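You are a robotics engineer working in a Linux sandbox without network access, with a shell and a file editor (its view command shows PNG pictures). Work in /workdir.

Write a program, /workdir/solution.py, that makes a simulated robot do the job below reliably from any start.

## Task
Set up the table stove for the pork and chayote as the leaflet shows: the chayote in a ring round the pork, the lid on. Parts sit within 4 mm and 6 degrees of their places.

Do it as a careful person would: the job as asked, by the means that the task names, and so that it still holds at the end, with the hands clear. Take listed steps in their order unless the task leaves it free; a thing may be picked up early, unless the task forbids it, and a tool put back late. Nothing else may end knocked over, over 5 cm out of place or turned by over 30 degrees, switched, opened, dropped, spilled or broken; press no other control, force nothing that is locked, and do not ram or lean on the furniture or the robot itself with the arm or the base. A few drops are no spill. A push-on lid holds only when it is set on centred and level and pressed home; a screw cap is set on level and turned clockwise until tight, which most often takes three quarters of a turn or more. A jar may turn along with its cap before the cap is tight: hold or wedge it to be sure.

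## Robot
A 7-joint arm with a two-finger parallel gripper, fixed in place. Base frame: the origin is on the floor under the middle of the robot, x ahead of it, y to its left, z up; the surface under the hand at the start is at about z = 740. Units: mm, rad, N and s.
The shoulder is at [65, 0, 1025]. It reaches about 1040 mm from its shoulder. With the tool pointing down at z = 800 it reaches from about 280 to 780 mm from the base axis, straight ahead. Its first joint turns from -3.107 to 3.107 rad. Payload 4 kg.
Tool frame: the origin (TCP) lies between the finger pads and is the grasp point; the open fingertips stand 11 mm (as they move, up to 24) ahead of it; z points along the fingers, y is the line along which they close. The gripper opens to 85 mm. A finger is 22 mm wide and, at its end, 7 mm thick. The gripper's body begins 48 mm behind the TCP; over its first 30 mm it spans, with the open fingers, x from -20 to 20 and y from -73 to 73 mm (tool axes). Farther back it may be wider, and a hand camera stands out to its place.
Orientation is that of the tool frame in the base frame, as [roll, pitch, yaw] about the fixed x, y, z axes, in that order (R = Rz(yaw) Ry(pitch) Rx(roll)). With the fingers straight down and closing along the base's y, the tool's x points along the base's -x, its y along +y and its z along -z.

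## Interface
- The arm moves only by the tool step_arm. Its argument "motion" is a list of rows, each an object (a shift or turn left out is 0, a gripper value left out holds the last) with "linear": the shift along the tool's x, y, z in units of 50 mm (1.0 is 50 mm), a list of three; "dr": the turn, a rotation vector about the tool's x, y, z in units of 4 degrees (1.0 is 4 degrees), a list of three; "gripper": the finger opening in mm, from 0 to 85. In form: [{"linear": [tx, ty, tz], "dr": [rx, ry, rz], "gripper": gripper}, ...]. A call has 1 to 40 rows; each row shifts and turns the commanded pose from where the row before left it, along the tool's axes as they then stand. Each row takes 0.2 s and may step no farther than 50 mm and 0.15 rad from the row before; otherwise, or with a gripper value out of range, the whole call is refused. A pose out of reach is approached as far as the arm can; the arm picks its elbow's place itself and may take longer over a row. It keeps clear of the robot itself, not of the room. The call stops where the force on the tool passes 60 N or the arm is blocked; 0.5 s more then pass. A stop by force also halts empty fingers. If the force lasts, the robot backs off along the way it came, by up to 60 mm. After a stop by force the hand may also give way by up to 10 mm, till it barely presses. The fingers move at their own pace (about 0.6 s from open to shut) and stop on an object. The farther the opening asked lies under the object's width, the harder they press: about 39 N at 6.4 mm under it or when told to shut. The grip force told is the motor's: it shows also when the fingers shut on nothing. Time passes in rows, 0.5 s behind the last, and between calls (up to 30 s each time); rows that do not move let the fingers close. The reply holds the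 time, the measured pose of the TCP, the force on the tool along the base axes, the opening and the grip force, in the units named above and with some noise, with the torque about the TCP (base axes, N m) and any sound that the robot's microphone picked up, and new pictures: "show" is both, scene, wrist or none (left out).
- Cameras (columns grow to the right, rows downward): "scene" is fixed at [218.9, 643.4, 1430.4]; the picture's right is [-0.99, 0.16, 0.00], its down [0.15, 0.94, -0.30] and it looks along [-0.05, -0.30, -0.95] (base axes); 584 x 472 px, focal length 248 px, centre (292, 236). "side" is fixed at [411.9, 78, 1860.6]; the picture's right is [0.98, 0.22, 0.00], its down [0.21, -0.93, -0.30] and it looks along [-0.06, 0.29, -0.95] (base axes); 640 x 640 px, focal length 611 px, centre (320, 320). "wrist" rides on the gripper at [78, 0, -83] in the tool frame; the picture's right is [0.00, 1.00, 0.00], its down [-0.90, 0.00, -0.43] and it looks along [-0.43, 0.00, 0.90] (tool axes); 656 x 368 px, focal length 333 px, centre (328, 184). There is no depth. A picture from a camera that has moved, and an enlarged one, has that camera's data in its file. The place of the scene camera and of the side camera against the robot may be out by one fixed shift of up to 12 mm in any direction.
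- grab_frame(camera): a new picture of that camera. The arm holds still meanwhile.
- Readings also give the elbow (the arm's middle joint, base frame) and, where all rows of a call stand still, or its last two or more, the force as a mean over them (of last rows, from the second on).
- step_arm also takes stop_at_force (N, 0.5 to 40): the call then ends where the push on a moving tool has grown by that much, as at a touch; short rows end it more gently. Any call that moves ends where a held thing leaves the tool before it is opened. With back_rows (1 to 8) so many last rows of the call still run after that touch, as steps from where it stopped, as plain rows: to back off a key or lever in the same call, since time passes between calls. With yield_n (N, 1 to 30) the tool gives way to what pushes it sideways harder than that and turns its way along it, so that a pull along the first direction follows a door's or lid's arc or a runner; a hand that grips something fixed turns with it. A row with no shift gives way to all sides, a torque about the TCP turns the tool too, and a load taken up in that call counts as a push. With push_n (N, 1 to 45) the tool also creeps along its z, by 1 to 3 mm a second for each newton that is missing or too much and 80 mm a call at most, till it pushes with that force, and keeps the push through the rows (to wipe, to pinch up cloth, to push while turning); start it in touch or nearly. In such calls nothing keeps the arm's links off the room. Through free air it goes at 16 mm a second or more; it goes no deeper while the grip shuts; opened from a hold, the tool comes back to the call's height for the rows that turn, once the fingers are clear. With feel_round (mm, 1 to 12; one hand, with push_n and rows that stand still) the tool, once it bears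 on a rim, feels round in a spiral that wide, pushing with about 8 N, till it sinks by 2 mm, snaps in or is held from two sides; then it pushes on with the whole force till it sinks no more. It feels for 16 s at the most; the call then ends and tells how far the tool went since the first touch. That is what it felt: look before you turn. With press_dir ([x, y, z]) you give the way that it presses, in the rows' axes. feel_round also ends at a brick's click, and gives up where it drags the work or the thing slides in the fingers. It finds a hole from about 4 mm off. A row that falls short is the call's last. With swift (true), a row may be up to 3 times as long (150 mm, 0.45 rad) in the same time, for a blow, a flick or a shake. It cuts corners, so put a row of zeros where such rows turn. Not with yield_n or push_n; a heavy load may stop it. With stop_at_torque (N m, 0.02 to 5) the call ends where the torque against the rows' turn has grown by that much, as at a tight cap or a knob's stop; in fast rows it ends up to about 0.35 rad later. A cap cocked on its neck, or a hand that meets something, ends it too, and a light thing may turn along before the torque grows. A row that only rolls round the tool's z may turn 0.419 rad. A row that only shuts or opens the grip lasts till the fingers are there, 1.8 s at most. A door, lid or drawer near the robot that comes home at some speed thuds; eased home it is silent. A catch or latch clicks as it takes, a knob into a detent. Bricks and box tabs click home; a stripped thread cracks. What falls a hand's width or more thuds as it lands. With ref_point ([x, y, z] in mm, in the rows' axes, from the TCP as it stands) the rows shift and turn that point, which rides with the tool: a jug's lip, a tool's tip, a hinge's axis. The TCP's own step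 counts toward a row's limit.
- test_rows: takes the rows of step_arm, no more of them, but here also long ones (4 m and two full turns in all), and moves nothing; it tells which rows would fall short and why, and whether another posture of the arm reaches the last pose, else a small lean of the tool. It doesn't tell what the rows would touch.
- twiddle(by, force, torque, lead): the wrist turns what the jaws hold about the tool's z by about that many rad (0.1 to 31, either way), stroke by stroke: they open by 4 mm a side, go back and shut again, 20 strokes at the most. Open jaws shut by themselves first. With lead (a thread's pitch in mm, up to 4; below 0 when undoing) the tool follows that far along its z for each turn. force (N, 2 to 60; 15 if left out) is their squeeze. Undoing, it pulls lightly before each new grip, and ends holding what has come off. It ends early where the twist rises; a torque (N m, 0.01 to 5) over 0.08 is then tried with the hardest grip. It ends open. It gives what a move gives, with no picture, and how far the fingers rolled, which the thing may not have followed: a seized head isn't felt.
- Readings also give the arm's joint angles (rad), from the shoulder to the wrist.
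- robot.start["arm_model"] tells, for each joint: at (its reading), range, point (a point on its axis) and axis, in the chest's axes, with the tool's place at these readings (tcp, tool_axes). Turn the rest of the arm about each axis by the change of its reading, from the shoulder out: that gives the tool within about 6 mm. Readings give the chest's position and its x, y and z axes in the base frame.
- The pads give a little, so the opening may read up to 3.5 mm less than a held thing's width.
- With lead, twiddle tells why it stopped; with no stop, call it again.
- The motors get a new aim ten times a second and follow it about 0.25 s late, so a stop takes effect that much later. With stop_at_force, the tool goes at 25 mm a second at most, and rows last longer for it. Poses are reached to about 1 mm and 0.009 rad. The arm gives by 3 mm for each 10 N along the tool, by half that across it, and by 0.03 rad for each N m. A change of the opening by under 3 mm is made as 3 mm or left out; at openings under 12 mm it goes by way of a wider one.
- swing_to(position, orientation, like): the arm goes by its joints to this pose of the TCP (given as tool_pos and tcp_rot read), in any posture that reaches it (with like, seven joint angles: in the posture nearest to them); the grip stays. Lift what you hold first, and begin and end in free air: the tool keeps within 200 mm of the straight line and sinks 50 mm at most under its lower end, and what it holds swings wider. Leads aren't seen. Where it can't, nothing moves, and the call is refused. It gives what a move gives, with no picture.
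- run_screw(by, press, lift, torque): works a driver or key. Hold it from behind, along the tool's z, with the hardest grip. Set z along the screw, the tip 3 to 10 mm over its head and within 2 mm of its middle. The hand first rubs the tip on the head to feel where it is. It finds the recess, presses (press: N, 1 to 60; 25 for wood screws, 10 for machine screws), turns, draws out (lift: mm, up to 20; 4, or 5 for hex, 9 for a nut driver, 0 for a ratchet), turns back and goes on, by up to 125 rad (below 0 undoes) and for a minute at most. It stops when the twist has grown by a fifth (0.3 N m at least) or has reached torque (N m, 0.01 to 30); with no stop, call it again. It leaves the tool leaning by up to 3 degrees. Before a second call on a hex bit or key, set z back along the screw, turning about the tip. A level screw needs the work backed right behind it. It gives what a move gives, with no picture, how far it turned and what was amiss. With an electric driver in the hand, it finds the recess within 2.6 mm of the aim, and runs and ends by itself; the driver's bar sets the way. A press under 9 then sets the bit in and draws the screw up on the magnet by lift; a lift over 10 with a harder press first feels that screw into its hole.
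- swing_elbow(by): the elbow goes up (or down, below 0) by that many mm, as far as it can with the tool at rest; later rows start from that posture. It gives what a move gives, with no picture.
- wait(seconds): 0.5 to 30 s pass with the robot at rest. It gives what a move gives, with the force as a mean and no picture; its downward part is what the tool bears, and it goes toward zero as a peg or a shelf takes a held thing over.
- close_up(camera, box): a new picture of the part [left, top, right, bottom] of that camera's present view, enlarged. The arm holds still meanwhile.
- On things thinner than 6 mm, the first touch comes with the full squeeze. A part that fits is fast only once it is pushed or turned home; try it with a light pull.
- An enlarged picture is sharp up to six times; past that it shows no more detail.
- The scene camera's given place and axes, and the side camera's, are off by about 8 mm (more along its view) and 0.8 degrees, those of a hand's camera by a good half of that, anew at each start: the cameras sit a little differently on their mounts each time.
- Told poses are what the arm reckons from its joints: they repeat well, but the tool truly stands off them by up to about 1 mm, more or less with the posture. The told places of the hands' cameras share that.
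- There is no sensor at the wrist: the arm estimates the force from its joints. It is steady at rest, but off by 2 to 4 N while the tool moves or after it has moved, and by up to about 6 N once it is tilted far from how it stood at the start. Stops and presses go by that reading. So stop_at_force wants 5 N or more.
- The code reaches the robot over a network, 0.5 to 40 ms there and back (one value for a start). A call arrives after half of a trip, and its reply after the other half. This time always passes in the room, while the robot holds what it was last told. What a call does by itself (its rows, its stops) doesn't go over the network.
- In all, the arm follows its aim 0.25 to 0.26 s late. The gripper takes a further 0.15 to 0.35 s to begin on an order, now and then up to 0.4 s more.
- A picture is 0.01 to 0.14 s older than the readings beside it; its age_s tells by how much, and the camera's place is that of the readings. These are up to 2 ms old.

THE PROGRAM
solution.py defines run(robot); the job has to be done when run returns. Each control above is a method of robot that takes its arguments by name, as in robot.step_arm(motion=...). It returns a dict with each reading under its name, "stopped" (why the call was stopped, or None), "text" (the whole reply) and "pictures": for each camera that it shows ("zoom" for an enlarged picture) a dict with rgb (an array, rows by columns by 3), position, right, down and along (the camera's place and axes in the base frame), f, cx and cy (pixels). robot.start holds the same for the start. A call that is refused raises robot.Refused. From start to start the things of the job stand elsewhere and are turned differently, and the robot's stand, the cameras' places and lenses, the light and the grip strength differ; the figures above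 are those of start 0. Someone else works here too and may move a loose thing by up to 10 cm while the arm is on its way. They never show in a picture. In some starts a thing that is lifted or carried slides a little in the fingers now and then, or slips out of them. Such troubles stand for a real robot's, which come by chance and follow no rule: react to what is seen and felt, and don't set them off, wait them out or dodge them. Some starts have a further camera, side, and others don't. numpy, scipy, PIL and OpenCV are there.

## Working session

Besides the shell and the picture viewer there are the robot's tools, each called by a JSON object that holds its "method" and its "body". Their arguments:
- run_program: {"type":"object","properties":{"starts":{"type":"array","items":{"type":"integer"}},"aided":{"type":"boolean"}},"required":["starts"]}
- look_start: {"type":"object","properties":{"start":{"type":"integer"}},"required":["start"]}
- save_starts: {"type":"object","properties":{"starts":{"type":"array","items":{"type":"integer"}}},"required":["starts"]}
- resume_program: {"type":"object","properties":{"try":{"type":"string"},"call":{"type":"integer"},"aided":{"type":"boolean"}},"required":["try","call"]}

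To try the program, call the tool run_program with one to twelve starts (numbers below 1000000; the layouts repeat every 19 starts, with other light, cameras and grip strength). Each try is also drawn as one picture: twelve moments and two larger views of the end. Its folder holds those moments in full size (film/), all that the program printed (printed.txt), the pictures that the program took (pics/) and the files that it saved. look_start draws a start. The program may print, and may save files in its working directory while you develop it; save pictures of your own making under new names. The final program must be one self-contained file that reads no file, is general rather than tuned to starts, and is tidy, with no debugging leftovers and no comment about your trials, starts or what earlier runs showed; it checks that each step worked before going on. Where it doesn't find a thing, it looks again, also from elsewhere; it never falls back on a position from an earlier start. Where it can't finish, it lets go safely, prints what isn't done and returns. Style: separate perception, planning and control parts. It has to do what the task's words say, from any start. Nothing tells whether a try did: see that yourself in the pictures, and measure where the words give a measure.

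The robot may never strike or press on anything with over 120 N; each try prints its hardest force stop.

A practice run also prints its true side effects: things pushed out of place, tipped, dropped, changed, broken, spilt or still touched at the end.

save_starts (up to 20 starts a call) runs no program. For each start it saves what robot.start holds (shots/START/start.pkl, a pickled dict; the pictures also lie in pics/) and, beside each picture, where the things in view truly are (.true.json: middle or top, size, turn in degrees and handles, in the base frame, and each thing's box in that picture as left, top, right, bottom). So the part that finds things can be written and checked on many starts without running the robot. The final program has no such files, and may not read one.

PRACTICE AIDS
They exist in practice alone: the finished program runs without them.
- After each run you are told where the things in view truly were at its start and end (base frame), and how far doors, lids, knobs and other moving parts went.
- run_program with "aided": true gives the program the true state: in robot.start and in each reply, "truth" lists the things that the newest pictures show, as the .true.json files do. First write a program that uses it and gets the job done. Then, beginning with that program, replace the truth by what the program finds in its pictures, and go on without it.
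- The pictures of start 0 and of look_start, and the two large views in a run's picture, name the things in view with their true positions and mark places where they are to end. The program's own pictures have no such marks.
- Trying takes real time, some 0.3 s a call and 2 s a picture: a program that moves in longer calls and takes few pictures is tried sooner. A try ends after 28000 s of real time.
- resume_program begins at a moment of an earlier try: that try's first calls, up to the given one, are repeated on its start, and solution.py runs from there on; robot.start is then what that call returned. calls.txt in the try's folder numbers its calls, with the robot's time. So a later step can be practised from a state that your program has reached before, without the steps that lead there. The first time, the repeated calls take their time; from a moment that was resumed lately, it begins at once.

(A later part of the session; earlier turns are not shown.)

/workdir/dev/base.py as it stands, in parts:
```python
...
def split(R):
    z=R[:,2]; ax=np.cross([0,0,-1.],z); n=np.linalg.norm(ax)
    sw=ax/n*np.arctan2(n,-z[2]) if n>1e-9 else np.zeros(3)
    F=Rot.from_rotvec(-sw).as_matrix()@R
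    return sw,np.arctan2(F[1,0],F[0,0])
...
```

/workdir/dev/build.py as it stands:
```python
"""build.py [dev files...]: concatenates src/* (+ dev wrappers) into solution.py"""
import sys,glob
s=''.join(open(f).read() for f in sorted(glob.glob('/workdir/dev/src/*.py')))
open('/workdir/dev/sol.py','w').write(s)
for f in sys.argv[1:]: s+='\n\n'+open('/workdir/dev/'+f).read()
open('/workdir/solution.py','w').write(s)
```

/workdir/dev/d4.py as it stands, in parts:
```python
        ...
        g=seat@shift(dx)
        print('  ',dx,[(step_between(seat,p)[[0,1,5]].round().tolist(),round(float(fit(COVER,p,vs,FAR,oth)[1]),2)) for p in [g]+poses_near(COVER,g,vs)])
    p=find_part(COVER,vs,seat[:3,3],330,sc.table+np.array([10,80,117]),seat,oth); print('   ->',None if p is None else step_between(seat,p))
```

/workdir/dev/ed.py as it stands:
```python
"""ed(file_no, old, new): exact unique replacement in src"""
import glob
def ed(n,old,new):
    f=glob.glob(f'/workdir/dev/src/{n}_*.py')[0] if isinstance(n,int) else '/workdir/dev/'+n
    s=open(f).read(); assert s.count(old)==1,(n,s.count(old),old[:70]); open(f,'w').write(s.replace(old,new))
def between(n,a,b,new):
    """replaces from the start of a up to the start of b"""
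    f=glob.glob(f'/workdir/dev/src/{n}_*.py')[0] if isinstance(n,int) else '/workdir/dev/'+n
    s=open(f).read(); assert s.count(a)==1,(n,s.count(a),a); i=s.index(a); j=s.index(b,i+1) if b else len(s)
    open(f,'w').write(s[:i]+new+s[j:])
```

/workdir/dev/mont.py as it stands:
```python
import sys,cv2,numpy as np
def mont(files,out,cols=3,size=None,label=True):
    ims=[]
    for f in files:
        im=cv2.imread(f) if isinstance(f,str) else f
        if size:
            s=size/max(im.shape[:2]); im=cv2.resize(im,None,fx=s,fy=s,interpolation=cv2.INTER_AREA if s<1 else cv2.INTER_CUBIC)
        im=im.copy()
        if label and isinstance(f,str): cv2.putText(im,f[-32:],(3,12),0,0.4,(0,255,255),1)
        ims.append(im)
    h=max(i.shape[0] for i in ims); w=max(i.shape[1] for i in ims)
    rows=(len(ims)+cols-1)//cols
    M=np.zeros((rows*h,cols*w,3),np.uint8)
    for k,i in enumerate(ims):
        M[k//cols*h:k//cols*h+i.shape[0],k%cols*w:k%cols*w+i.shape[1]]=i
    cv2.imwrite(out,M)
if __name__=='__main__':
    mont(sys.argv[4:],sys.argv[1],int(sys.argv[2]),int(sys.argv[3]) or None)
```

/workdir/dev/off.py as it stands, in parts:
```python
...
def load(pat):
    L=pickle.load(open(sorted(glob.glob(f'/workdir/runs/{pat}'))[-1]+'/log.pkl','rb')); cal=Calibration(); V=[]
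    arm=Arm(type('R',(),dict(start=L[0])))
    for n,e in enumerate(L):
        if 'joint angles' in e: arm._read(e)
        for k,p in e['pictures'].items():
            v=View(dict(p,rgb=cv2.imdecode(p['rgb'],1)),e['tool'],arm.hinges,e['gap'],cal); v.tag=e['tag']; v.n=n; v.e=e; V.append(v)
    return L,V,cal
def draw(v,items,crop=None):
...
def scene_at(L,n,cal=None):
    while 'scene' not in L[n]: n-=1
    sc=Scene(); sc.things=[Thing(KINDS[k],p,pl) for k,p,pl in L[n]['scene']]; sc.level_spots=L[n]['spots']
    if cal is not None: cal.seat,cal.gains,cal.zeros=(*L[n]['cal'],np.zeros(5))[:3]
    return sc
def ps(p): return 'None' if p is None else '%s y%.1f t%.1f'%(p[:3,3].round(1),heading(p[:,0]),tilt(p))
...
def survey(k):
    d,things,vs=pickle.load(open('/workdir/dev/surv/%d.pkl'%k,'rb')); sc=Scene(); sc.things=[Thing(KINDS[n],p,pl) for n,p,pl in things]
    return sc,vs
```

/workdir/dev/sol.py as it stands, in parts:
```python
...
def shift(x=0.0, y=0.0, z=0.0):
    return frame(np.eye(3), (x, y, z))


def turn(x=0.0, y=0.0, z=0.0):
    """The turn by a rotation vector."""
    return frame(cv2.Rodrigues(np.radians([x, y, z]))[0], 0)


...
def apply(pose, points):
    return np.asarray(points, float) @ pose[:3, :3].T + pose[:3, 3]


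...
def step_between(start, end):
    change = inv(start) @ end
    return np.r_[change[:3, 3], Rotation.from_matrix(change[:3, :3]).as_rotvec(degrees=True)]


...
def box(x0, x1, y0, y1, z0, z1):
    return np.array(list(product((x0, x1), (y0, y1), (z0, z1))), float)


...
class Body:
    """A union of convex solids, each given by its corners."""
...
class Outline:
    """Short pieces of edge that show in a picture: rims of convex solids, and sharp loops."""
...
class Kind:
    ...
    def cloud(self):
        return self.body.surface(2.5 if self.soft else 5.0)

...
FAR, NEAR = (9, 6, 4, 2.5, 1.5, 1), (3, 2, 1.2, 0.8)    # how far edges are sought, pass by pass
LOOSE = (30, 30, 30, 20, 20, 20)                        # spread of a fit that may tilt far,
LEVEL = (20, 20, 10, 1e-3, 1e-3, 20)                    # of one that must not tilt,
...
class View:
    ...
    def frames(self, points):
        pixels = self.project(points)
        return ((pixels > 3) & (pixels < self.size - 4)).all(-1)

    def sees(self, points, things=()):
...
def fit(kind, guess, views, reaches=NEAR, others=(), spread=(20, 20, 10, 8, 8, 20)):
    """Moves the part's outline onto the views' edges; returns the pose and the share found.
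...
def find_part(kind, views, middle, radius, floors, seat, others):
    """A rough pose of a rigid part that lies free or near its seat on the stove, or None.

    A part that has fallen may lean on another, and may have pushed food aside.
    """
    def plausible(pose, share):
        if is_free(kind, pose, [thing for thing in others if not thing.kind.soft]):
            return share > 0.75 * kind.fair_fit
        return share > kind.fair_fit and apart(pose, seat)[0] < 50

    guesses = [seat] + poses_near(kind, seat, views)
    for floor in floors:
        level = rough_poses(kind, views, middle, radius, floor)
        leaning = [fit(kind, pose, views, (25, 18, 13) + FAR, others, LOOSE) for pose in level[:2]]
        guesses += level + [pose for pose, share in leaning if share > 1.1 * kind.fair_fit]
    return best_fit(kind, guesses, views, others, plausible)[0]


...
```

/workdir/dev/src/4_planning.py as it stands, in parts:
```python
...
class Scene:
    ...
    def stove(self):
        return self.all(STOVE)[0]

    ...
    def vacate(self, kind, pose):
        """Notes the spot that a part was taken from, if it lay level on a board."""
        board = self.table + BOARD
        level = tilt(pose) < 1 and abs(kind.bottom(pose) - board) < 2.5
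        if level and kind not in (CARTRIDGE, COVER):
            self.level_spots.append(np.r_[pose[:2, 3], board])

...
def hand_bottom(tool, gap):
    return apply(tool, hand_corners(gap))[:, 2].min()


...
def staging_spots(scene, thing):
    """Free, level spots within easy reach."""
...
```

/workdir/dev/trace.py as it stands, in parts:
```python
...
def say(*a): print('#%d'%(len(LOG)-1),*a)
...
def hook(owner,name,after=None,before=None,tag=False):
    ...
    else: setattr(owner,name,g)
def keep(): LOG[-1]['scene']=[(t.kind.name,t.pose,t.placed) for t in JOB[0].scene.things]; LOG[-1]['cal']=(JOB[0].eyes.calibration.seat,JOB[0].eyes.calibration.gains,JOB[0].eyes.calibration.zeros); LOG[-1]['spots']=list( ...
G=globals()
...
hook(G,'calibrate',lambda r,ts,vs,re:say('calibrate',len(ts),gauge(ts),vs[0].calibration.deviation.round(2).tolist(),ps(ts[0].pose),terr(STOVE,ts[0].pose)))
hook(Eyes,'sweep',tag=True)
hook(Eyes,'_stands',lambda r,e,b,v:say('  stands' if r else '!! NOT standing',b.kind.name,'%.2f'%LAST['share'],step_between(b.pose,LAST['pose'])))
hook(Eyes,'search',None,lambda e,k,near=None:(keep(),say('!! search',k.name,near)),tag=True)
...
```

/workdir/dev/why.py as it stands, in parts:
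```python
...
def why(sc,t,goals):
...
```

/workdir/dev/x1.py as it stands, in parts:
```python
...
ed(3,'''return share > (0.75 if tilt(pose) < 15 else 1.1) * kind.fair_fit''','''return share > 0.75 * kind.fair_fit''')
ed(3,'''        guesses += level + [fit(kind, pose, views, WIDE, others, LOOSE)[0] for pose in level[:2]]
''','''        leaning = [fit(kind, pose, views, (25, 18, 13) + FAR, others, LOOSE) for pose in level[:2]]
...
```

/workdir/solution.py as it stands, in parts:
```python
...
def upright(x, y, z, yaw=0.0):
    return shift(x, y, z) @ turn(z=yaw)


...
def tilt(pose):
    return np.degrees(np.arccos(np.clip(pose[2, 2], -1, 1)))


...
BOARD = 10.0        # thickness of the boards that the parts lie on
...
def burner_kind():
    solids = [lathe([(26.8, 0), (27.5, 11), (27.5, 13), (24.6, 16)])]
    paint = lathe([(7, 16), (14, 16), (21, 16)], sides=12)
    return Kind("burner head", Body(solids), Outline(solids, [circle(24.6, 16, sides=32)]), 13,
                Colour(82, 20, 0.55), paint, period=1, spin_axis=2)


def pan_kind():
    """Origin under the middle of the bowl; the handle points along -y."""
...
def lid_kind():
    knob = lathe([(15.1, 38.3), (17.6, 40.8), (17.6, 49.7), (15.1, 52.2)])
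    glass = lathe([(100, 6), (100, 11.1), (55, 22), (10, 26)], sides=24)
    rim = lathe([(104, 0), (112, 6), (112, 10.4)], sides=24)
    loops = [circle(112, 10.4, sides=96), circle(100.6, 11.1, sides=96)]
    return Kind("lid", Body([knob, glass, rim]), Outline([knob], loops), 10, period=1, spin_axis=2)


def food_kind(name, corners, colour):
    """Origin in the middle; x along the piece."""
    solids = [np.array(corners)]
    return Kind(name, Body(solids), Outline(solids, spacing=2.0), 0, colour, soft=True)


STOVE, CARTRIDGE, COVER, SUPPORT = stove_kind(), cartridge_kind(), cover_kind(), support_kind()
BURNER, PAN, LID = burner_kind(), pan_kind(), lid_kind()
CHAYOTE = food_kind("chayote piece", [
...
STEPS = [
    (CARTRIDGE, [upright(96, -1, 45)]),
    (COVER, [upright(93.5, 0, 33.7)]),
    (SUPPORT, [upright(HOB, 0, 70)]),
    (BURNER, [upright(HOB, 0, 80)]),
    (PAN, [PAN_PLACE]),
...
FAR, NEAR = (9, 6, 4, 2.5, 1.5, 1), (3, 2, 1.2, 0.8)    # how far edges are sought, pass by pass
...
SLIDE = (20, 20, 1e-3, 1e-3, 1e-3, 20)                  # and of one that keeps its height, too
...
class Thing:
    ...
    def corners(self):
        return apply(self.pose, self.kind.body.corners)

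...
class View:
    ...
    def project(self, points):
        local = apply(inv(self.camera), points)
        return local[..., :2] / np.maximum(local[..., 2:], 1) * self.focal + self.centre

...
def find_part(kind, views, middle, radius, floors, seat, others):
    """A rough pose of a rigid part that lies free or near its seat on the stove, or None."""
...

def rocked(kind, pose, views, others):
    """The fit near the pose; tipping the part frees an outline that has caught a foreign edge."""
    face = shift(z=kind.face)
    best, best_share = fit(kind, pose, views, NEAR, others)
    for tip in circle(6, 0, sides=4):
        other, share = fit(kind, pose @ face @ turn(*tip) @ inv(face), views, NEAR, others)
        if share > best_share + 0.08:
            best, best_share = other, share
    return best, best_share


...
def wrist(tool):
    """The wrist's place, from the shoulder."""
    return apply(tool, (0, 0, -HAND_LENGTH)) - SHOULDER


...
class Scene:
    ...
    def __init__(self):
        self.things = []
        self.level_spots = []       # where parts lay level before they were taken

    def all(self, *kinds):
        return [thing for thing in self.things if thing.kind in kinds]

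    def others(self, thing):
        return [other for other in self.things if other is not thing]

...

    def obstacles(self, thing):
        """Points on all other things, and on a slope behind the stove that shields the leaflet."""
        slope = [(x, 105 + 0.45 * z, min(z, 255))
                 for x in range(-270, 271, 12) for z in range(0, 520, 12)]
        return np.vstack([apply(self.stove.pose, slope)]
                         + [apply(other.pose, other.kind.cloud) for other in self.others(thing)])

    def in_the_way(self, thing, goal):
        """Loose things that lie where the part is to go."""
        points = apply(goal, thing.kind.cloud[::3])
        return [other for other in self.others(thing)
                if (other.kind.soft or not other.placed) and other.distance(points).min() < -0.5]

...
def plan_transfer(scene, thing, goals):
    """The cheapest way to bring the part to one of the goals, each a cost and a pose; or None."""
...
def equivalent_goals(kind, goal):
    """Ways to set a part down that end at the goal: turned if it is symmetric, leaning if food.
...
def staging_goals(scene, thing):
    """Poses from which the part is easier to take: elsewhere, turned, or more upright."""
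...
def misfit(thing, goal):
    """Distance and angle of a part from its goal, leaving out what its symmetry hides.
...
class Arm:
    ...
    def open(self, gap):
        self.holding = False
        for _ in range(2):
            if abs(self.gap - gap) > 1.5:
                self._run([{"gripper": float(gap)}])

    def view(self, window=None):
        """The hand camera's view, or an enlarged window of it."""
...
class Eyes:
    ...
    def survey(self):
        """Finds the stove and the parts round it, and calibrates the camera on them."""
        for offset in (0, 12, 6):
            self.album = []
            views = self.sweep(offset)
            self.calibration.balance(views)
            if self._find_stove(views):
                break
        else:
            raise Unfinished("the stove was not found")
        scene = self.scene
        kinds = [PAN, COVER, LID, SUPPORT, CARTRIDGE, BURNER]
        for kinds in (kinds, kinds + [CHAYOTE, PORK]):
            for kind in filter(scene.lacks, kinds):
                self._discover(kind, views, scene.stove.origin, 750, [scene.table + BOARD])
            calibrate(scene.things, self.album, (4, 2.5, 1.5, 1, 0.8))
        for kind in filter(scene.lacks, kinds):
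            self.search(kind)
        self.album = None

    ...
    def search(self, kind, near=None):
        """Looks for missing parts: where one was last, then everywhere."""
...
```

View /tmp/m.png

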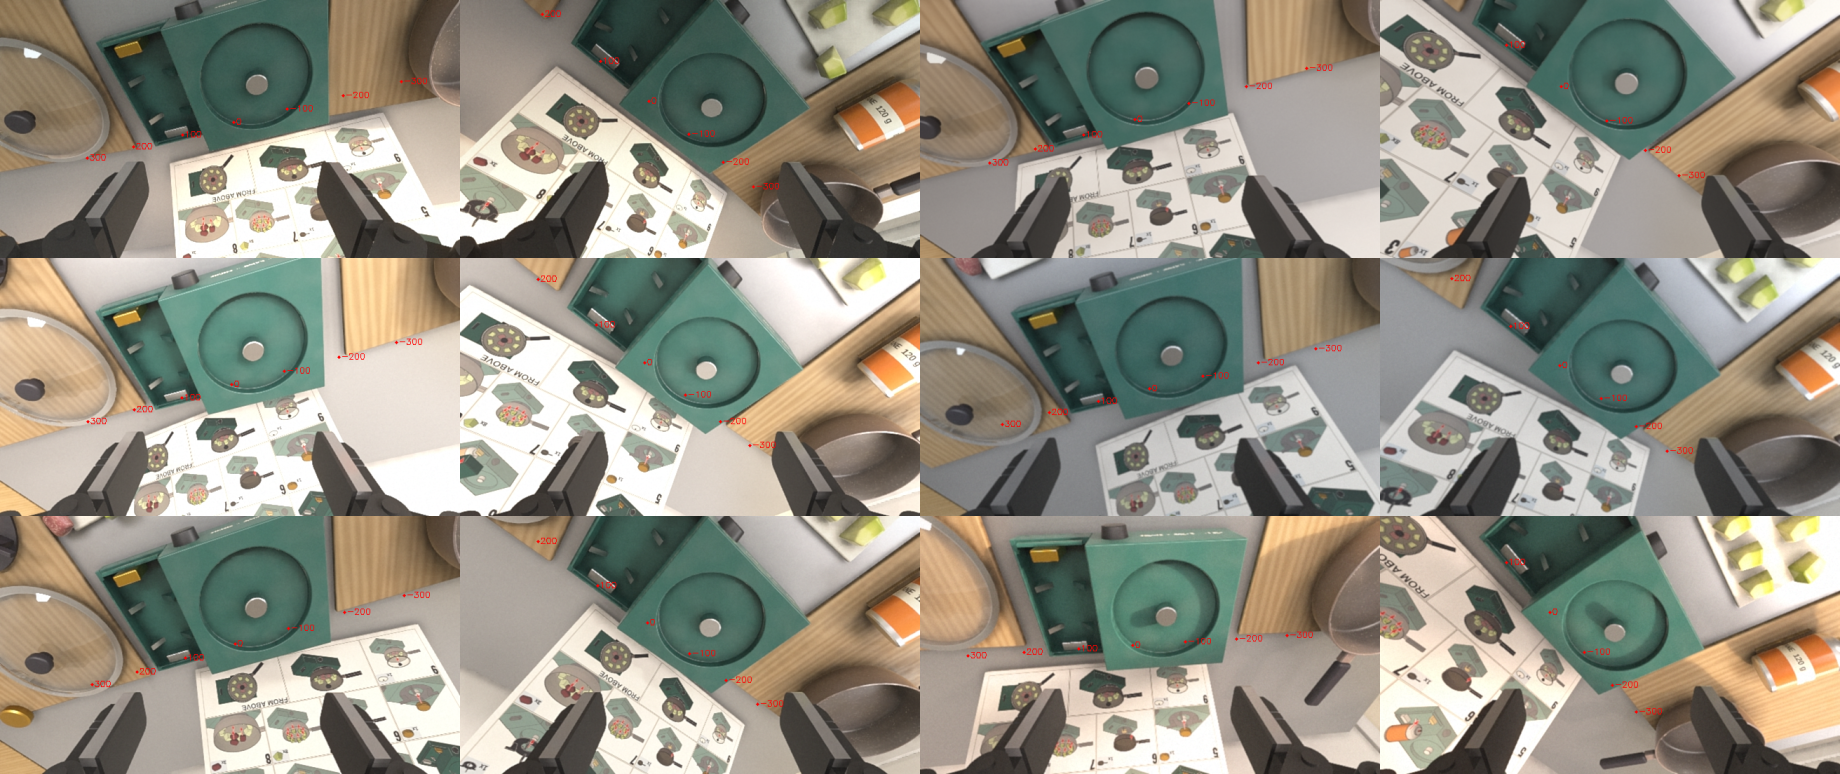

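```bash
cd /workdir/dev; cat > e12.py <<'EOF'
from off import *
def mk(w,h,lean):
    s=[apply(turn(x=-lean),box(-w/2,w/2,0,1,0,h))]
    return Kind('leaflet',Body(s),Outline(s),0)
ims=[]
for k in (0,2,7,16):
    sc,vs=survey(k); P=sc.stove.pose; K=mk(390,280,25)
    vs=[v for v in vs if v.frames(apply(P@shift(0,140),K.cloud[::50])).mean()>.25]
    R=[fit(K,P@shift(x,140),vs,(25,18,13)+FAR,sc.things,(40,30,1e-3,10,1e-3,8)) for x in (-60,-20,20,60)]
    p,s=max(R,key=lambda r:r[1]); print(k,len(vs),step_between(P,p),'%.2f'%s)
    R=[(fit(mk(w,h,25),p,vs,FAR,sc.things,(40,30,1e-3,10,1e-3,8)),w,h) for w in (370,380,390,400,410) for h in (260,275,290)]
    (p,s),w,h=max(R,key=lambda r:r[0][1]); print('  ',w,h,step_between(P,p),'%.2f'%s); K=mk(w,h,25)
    for v in sorted(vs,key=lambda v:-v.sees(apply(p,K.outline.points)).sum())[:3]: ims.append(draw(v,[(K,p)]))
mont(ims,'/tmp/m.png',3,560)
EOF
time python e12.py
```

```text
0 5 [-45.2 162.6   0.   -3.5   0.    0.5] 0.81
   410 260 [-55.7 162.5   0.   -2.4   0.    0.5] 0.85
2 5 [ 23.  138.8  -0.   -3.7   0.   -3. ] 0.65
   410 290 [ 34.1 138.3   0.   -2.9  -0.   -3.1] 0.69
7 5 [-77.7 119.7   0.    3.4  -0.   -3.3] 0.20
   380 275 [-79.3 117.   -0.1   7.6  -0.1  -4.1] 0.29
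16 8 [ 56.4 139.2  -0.   -3.7   0.    1.2] 0.66
   410 275 [ 66.7 139.3   0.   -2.8   0.    1.1] 0.69
real	0m9.937s
user	0m9.914s
sys	0m0.169s
```

View /tmp/m.png

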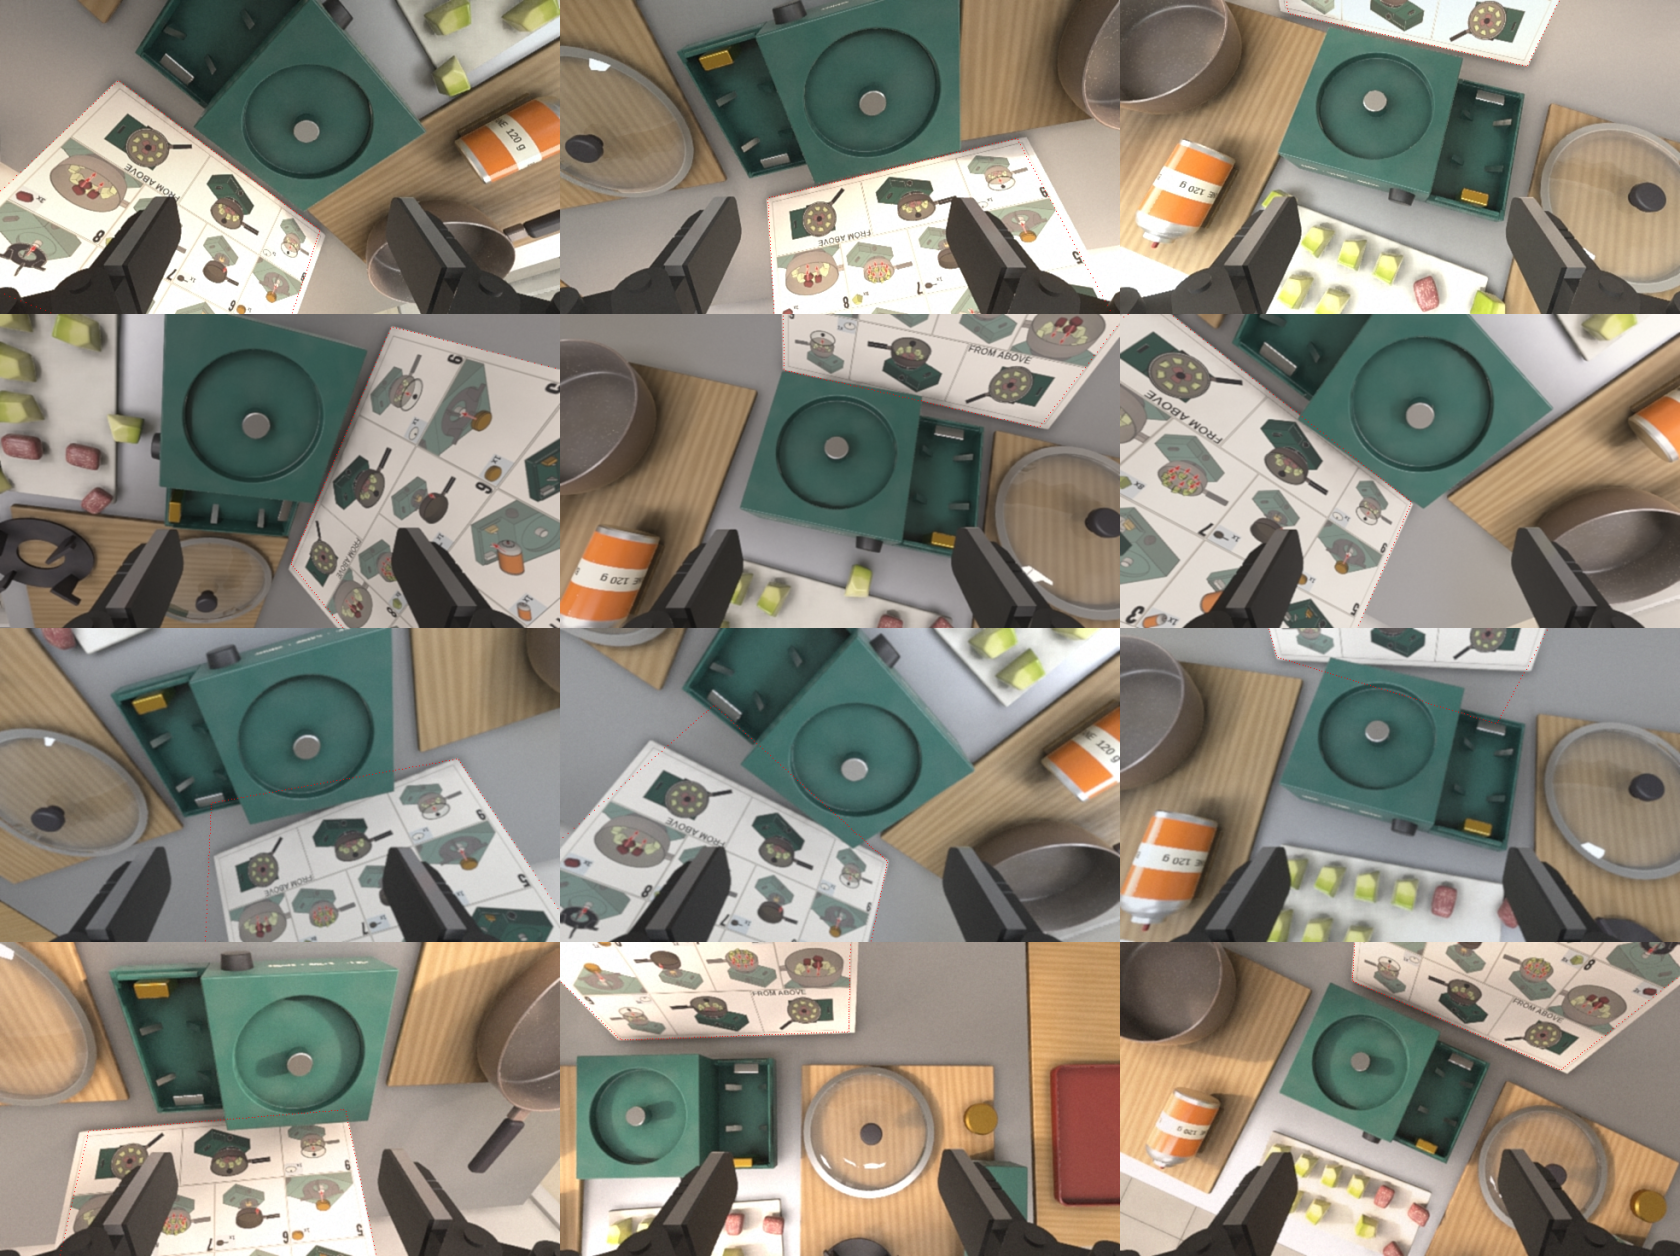

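```bash
cd /workdir/dev; cat > x3.py <<'EOF'
from ed import *
ed(2,'''def food_kind(''','''def leaflet_kind():
    """Origin under the middle of its lower edge; it leans back towards +y."""
    solids = [apply(turn(x=-28), box(-210, 210, 0, 1, 0, 290))]
    return Kind("leaflet", Body(solids), Outline(solids), 0)


def food_kind(''')
ed(2,'''BURNER, PAN, LID = burner_kind(), pan_kind(), lid_kind()''','''BURNER, PAN, LID, LEAFLET = burner_kind(), pan_kind(), lid_kind(), leaflet_kind()''')
ed(3,'''def rocked(''','''def find_leaflet(stove, views, others):
    """The pose of the leaflet that stands behind the stove, or None."""
    behind = apply(stove @ shift(y=165), LEAFLET.cloud[::50])
    views = [view for view in views if view.frames(behind).mean() > 0.15]
    fits = [fit(LEAFLET, stove @ shift(x, y), views, (25, 18, 13) + FAR, others, SLIDE)
            for x, y in product(range(-80, 81, 40), (135, 170, 205))]
    pose, share = max(fits, key=lambda found: found[1])
    return pose if share > LEAFLET.fair_fit else None


def rocked(''')
ed(4,'''        self.things = []
''','''        self.things = []
        self.leaflet = None         # its pose, once found
''')
between(4,'''    def obstacles(self, thing):''','''    def in_the_way(''','''    def shield(self):
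        """Points on a slope before the leaflet; if it is not found, all along the stove's back."""
        foot, half = self.leaflet, 228
        if foot is None:
            foot, half = self.stove.pose @ shift(y=135), 282
        return apply(foot, [(x, 0.45 * z - 30, min(z, 255))
                            for x in range(-half, half + 1, 12) for z in range(0, 520, 12)])

    def obstacles(self, thing):
        """Points on all other things."""
        clouds = [apply(other.pose, other.kind.cloud) for other in self.others(thing)]
        return np.vstack([self.shield()] + clouds)

''')
ed(5,'''        for kind in filter(scene.lacks, kinds):
            self.search(kind)
''','''        scene.leaflet = find_leaflet(scene.stove.pose, self.album, scene.things)
        for kind in filter(scene.lacks, kinds):
            self.search(kind)
''')
EOF
python x3.py; python build.py; cp final_043.py ../solution.py
cat > e13.py <<'EOF'
from off import *
from multiprocessing import Pool
cv2.setNumThreads(1)
def one(k):
    sc,vs=survey(k); P=sc.stove.pose; t0=time.time(); p=find_leaflet(P,vs,sc.things); dt=time.time()-t0
    o='%d leaflet %s %s %.0fs |'%(k,None if p is None else step_between(P,p)[[0,1,5]],'' if p is None else '%.2f'%fit(LEAFLET,p,vs,NEAR,sc.things,SLIDE)[1],dt)
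    im=None
    if p is not None:
        v=max(vs,key=lambda v:v.sees(apply(p,LEAFLET.outline.points)).sum()); im=draw(v,[]) 
        cv2.polylines(im,[v.project(apply(p,LEAFLET.body.corners[[0,1,5,4]])).astype(np.int32)],True,(0,0,255),2)
    sw=[v for v in vs if v.tag=='sweep']; known=[sc.stove]
    for kind in (PAN,COVER,LID,SUPPORT,CARTRIDGE,BURNER):
        t=sc.all(kind)[0]; q=find_part(kind,sw,sc.stove.origin,750,[sc.table+BOARD],P@dict(STEPS)[kind][0],known)
        o+=' None' if q is None else ' %.0f/%.0f'%misfit(Thing(kind,q),t.pose); known.append(t)
    print(o,flush=True); return im
with Pool(2,maxtasksperchild=1) as Q: R=Q.map(one,range(19),1)
mont([r for r in R if r is not None],'/tmp/m.png',5,330)
EOF
time OMP_NUM_THREADS=1 OPENBLAS_NUM_THREADS=1 python e13.py
```

```text
0 leaflet [-60.6 162.3   0.5] 0.82 3s | 1/0 0/0 0/0 0/0 0/1 0/0
1 leaflet [-104.   166.3   -9.5] 0.78 4s | 1/0 0/0 0/0 0/0 0/0 0/1
2 leaflet [ 39.08506375 138.02285703  -3.03521622] 0.68 2s | 1/0 0/0 0/0 0/0 0/0 0/3
3 leaflet [ 65.34715637 150.66999417   9.98758739] 0.74 4s | 0/0 0/0 0/0 0/0 0/0 1/2
4 leaflet [  4.72733974 186.42039258  -6.3336474 ] 0.85 3s | 1/1 0/0 0/0 0/0 0/0 0/2
5 leaflet [ 25.51333487 134.21619609  -1.0894601 ] 0.70 4s | 0/0 0/0 0/0 0/0 0/0 0/1
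6 leaflet [-79.57410017 167.33381575  -9.40364997] 0.66 3s | 0/0 0/0 0/0 0/0 0/0 0/3
7 leaflet [-56.71712256 171.27493537  12.16886505] 0.72 3s | 1/0 0/0 0/0 0/0 0/0 3/11
8 leaflet None  2s | 1/1 0/0 0/0 0/0 0/0 1/3
9 leaflet [-18.64261383 135.73346118  -6.3713637 ] 0.69 3s | 1/1 0/0 0/0 0/0 0/0 1/10
10 leaflet [-29.26869323 173.97596469 -10.70730286] 0.78 3s | 0/0 0/0 0/0 0/0 0/0 1/11
11 leaflet [-85.33192818 166.29719696   3.09950591] 0.76 3s | 1/0 0/0 0/0 0/1 0/1 1/9
12 leaflet [-118.03807916  153.29085448   -5.08917086] 0.84 3s | 0/1 0/0 0/0 0/0 0/0 0/2
13 leaflet [ 56.86710068 168.44348216   9.34321538] 0.79 3s | 1/1 0/0 0/0 0/0 0/0 1/17
14 leaflet [-74.96483231 145.81727599   1.36288382] 0.76 2s | 1/1 0/0 0/0 0/0 0/0 0/3
15 leaflet [ -6.47603262 144.82592102  -1.13008675] 0.77 4s | 0/0 0/0 0/0 0/1 0/0 0/2
16 leaflet [ 71.83017267 139.23871397   1.0617383 ] 0.70 4s | 0/0 0/0 0/0 0/1 0/0 0/1
17 leaflet [  1.29367092 158.95938859   7.94902583] 0.82 4s | 0/0 0/0 0/0 0/0 0/0 0/1
18 leaflet [ 59.80367261 177.38234318   1.76952894] 0.82 4s | 0/1 0/0 0/0 0/0 0/0 0/2
real	5m49.929s
user	10m55.520s
sys	0m9.439s
```

View /tmp/m.png

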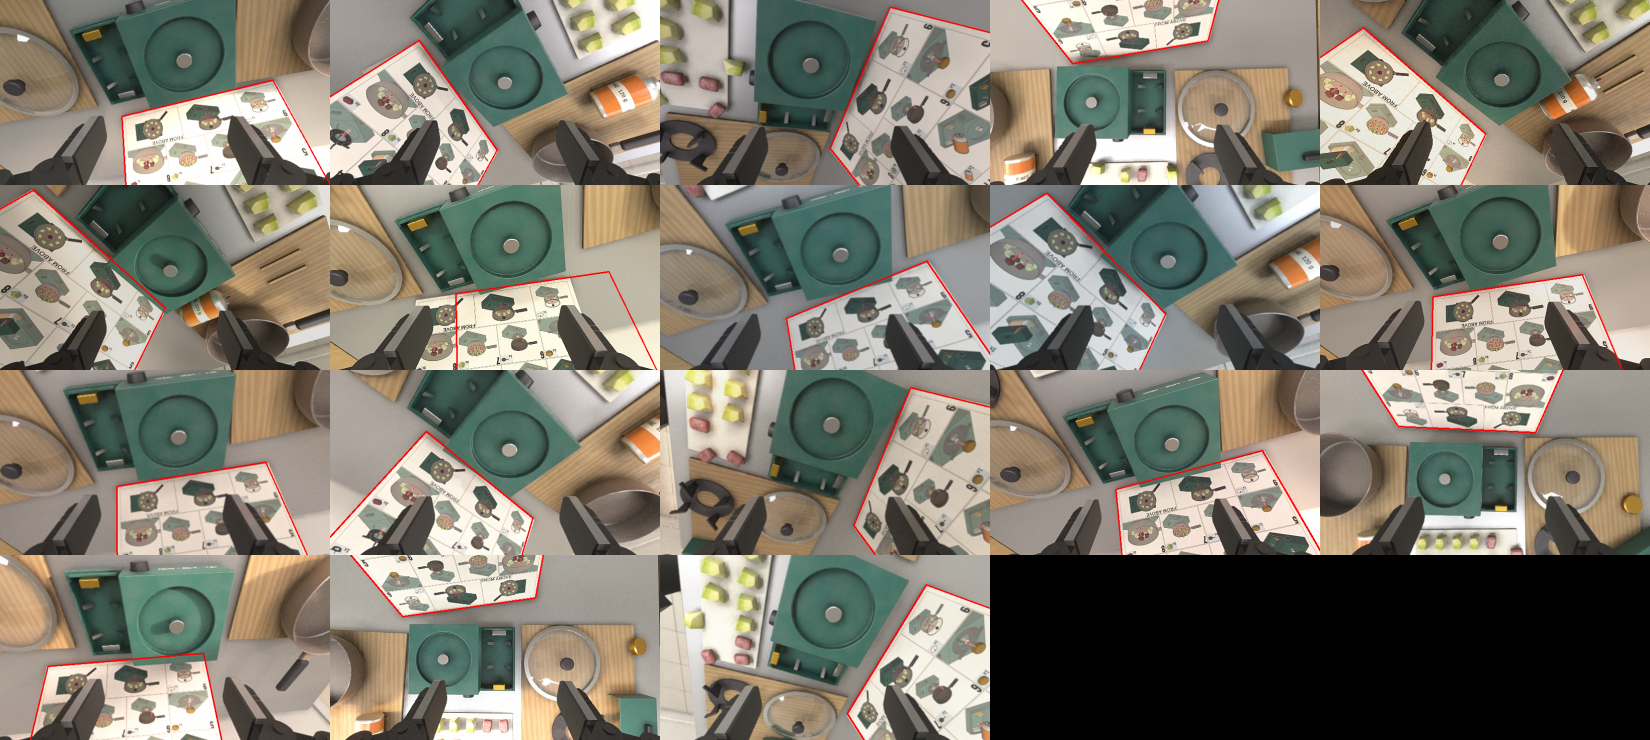

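```bash
cd /workdir/dev; cat > x4.py <<'EOF'
from ed import *
between(3,'def find_leaflet(','def rocked(','''def find_leaflet(stove, views, others):
    """The pose of the leaflet behind the stove, or None: first its lower edge, then its sides."""
    def best(guesses):
        fits = [fit(LEAFLET, guess, views, WIDE, others, SLIDE) for guess in guesses]
        return max(fits, key=lambda found: found[1])

    behind = apply(stove @ shift(y=165), LEAFLET.cloud[::50])
    views = [view for view in views if view.frames(behind).mean() > 0.15]
    pose, _ = best(stove @ upright(x, y, 0, yaw)
                   for x, y, yaw in product((-70, 0, 70), (135, 170, 205), (-9, 0, 9)))
    pose, share = best(pose @ shift(x) for x in range(-210, 211, 15))
    return pose if share > LEAFLET.fair_fit else None


''')
ed(3,'''fit(kind, pose, views, (25, 18, 13) + FAR, others, LOOSE)''','''fit(kind, pose, views, WIDE, others, LOOSE)''')
ed(3,'''LOOSE = (30''','''WIDE = (25, 18, 13) + FAR
LOOSE = (30''')
ed(2,'''Outline(solids), 0)


def food_kind''','''Outline(solids), 0, fair_fit=0.6)


def food_kind''')
EOF
python x4.py; python build.py; cp final_043.py ../solution.py
python - <<'EOF'
s=open('e13.py').read(); a=s.index("    sw=[v"); b=s.index("    print(o,flush")
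open('e14.py','w').write((s[:a]+s[b:]).replace("[[0,1,5]]","[[0,1,5]].round()"))
EOF
time OMP_NUM_THREADS=1 OPENBLAS_NUM_THREADS=1 python e14.py
```

```text
0 leaflet [-61. 162.   0.] 0.82 10s |
1 leaflet [-104.  166.  -10.] 0.78 14s |
2 leaflet [ 39. 138.  -3.] 0.68 7s |
3 leaflet [ 65. 151.  10.] 0.74 13s |
4 leaflet [  5. 186.  -6.] 0.85 11s |
5 leaflet [ 26. 134.  -1.] 0.70 11s |
6 leaflet [ 30. 149.  -9.] 0.79 10s |
8 leaflet [109. 151. -11.] 0.84 7s |
7 leaflet [-57. 171.  12.] 0.71 9s |
9 leaflet [-19. 136.  -6.] 0.69 10s |
10 leaflet [-29. 174. -11.] 0.78 12s |
11 leaflet [-85. 166.   3.] 0.76 10s |
12 leaflet [-118.  153.   -5.] 0.84 11s |
13 leaflet [ 57. 168.   9.] 0.78 12s |
14 leaflet [-75. 146.   1.] 0.76 8s |
16 leaflet [ 72. 139.   1.] 0.70 11s |
15 leaflet [ -6. 145.  -1.] 0.77 13s |
18 leaflet [ 60. 177.   2.] 0.82 11s |
17 leaflet [  1. 159.   8.] 0.82 13s |
real	1m44.519s
user	3m24.429s
sys	0m1.122s
```

View /tmp/m.png

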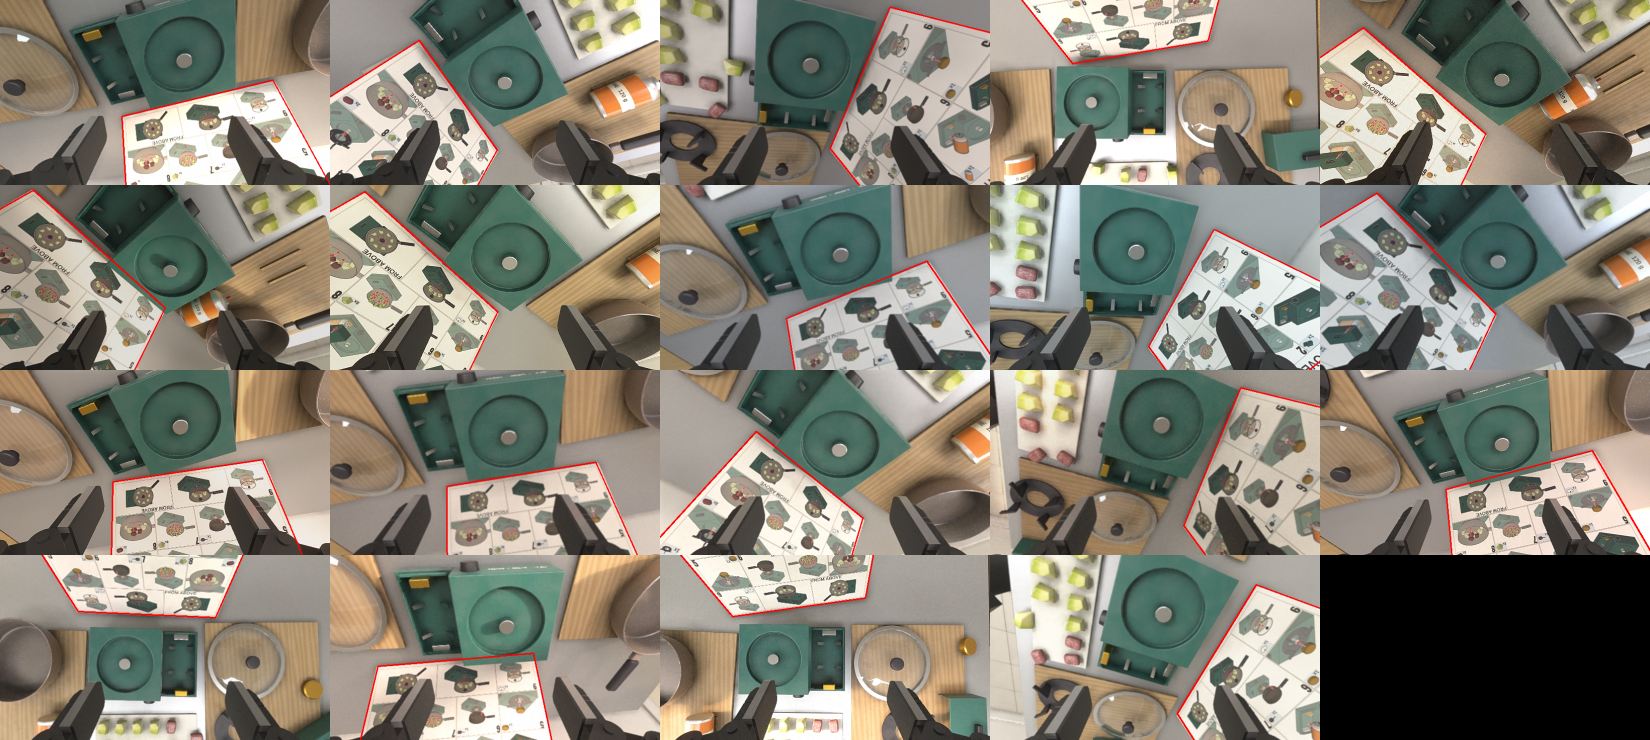

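```bash
cd /workdir/dev; cat > x5.py <<'EOF'
from ed import *
ed(4,'''self.stove.pose @ shift(y=135), 282''','''self.stove.pose @ shift(y=120), 300''')
ed(4,'''0.45 * z - 30''','''0.45 * z - 15''')
ed('trace.py',"LOG[-1]['spots']=","LOG[-1]['leaflet']=JOB[0].scene.leaflet; LOG[-1]['spots']=")
ed('trace.py',"hook(Eyes,'sweep',tag=True)","hook(Eyes,'sweep',tag=True)\nhook(G,'find_leaflet',lambda r,s,*a:say('!! no leaflet') if r is None else say('leaflet',step_between(s,r)))")
ed('off.py',"sc.level_spots=L[n]['spots']","sc.level_spots=L[n]['spots']; sc.leaflet=L[n].get('leaflet')")
EOF
python x5.py; python build.py; cp final_043.py ../solution.py
cat > e15.py <<'EOF'
from why import *
from multiprocessing import Pool
cv2.setNumThreads(1)
LF={0:(-61,162,0),1:(-104,166,-10),2:(39,138,-3),3:(65,151,10),4:(5,186,-6),5:(26,134,-1),6:(30,149,-9),7:(-57,171,12),8:(109,151,-11),9:(-19,136,-6),10:(-29,174,-11),11:(-85,166,3),12:(-118,153,-5),13:(57,168,9),14:(-75,146,1),15:(-6,145,-1),16:(72,139,1),17:(1,159,8),18:(60,177,2)}
def lf(sc,k): x,y,w=LF[k]; return sc.stove.pose@upright(x,y,0,w)
def one(k):
    sc,_=survey(k); o=str(k)
    for kind,gs in STEPS:
        for t,g in list(zip(sc.all(kind),gs))[:2]:
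            c=[]
            for l in (None,lf(sc,k)):
                sc.leaflet=l; goal=sc.stove.pose@g; p=plan_transfer(sc,t,equivalent_goals(kind,goal)); c.append('--' if p is None else '%.0f'%p.cost)
            if sc.in_the_way(t,goal): o+=' WAY'
            o+=' %s:%s'%(kind.name.split()[-1][:3] if not kind.soft else kind.name[:2],'>'.join(dict.fromkeys(c))); t.pose=goal; t.placed=True
    return o
with Pool(2) as Q: print(*Q.map(one,range(19),1),sep='\n')
def show(p): print(None if p is None else 'cost %.1f/%.1f lean %.0f/%.0f reach %.0f/%.0f put %s'%(p.cost,p.grasp.cost,180-tilt(p.take),180-tilt(p.put),norm(wrist(p.take)),norm(wrist(p.put)),p.put[:3,3]))
for run,n,k in (('044_start2',297,2),('044_start145',270,12)):
    L,V,cal=load(run); sc=scene_at(L,n,cal); sc.leaflet=lf(sc,k); t=sc.all(BURNER)[0]; goal=sc.stove.pose@dict(STEPS)[BURNER][0]
    show(plan_transfer(sc,t,equivalent_goals(BURNER,goal))); show(plan_transfer(sc,t,staging_goals(sc,t)))
    del L,V
EOF
time OMP_NUM_THREADS=1 OPENBLAS_NUM_THREADS=1 python e15.py
```

```text
0 car:4 cov:0 sup:0 hea:4 pan:3 ch:8 ch:-- po:2 po:0 lid:2
1 car:4 cov:0 sup:0 hea:4 pan:3 ch:5 ch:8 po:0 po:0 lid:0
2 car:4 cov:3 sup:0 hea:5 pan:3 ch:-- ch:8 po:4 po:3 lid:4
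3 car:4 cov:0 sup:0 hea:5 pan:3 ch:5 ch:7 po:0 po:8 lid:0
4 car:7 cov:0 sup:0 hea:3 pan:3 ch:5 ch:8 po:1 po:0 lid:0
5 car:6 cov:0 sup:0 hea:5 pan:3 ch:7 ch:7 po:-- po:0 lid:0
6 car:4 cov:0 sup:0 hea:3 pan:3 ch:5 ch:8 po:0 po:0 lid:0
7 car:4 cov:1 sup:0 hea:4 pan:3 ch:6 ch:10 po:3 po:11 lid:2
8 car:5 cov:1 sup:0 hea:5 pan:5 ch:9 ch:10 po:4 po:3 lid:4
9 car:4 cov:0 sup:0 hea:3 pan:3 ch:6 ch:6 po:3 po:1 lid:2
10 car:4 cov:0 sup:0 hea:3 pan:3 ch:5 ch:6 po:0 po:21 lid:0
11 car:4 cov:0 sup:0 hea:11 pan:3 ch:7 ch:7 po:5 po:4 lid:4
12 car:4 cov:2 sup:0 hea:5 pan:3 ch:6 ch:7 po:0 po:14 lid:0
13 car:4 cov:1 sup:0 hea:4 pan:3 ch:12 ch:7 po:0 po:0 lid:0
14 car:4 cov:1 sup:0 hea:6 pan:3 ch:11 ch:10 po:5 po:15 lid:4
15 car:4 cov:4 sup:0 hea:3 pan:4 ch:26 ch:-- po:0 po:0 lid:0
16 car:4 cov:0 sup:1 hea:2 pan:3 ch:6 ch:7 po:0 po:0 lid:0
17 car:4 cov:0 sup:0 hea:5 pan:3 ch:6 ch:6 po:0 po:2 lid:0
18 car:4 cov:2 sup:0 hea:5 pan:3 ch:24 ch:9 po:0 po:1 lid:1
None
None
cost 10.1/2.8 lean 6/6 reach 706/576 put [361.9 510.3 846.8]
cost 9.1/1.8 lean 6/6 reach 705/387 put [435.5 175.  774.8]
real	2m30.016s
user	4m35.980s
sys	0m1.632s
```

```bash
cd /workdir/dev; cat > e16.py <<'EOF'
from why import *
L,V,cal=load('044_start2'); sc=scene_at(L,297,cal); sc.leaflet=sc.stove.pose@upright(39,138,0,-3); t=sc.all(BURNER)[0]
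src=scene_at(L,255).all(BURNER)[0].pose; print(sc.level_spots,ps(src)); sc.vacate(BURNER,src)
G=staging_goals(sc,t); print(staging_spots(sc,t),len(G)); ok=why(sc,t,G)
for g in ok[::6]: print(round(180-tilt(g.pose)),round(180-tilt(t.pose@g.pose)),round(hand_bottom(g.pose,g.width),1))
p=plan_transfer(sc,t,G); print(p and (p.cost,p.put[:3,3]))
EOF
python e16.py
```

```text
[] [808.8 287.  750.4] y0.3 t0.0
[array([808.8, 287. , 750. ])] 12
burner head [768.6 407.4 749.7] y-1.5 t20.6 36 {'strain': 936, 'lean': 96, 'take': 12, 'p_strain': 93, 'ok': 46, 'p_crowd': 5}
50 37 3.0
42 21 3.0
42 21 3.0
42 24 6.0
42 21 6.0
42 21 6.0
(np.float64(13.86224862847181), array([796.1, 291.6, 779.3]))
```

```bash
cd /workdir/dev; python build.py; cp ../solution.py final_045.py; rm -rf src_045; cp -r src src_045; awk 'length>100' ../solution.py; python -m pyflakes ../solution.py 2>/dev/null; grep -nE "pickle|open\(|truth|say\(" ../solution.py; python -c "
import importlib.util as u; s=u.spec_from_file_location('s','/workdir/solution.py'); m=u.module_from_spec(s); s.loader.exec_module(m); print('ok')"; diff final_043.py final_045.py | grep -c '^[<>]'
```

```text
1525:    def open(self, gap):
1786:        arm.open(grasp.opening)
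1794:            arm.open(grasp.opening)
1847:        self.arm.open(grasp.release)
1865:            arm.open(min(85, arm.gap + 10))
2061:        self.arm.open(plan.grasp.opening)
ok
93
```

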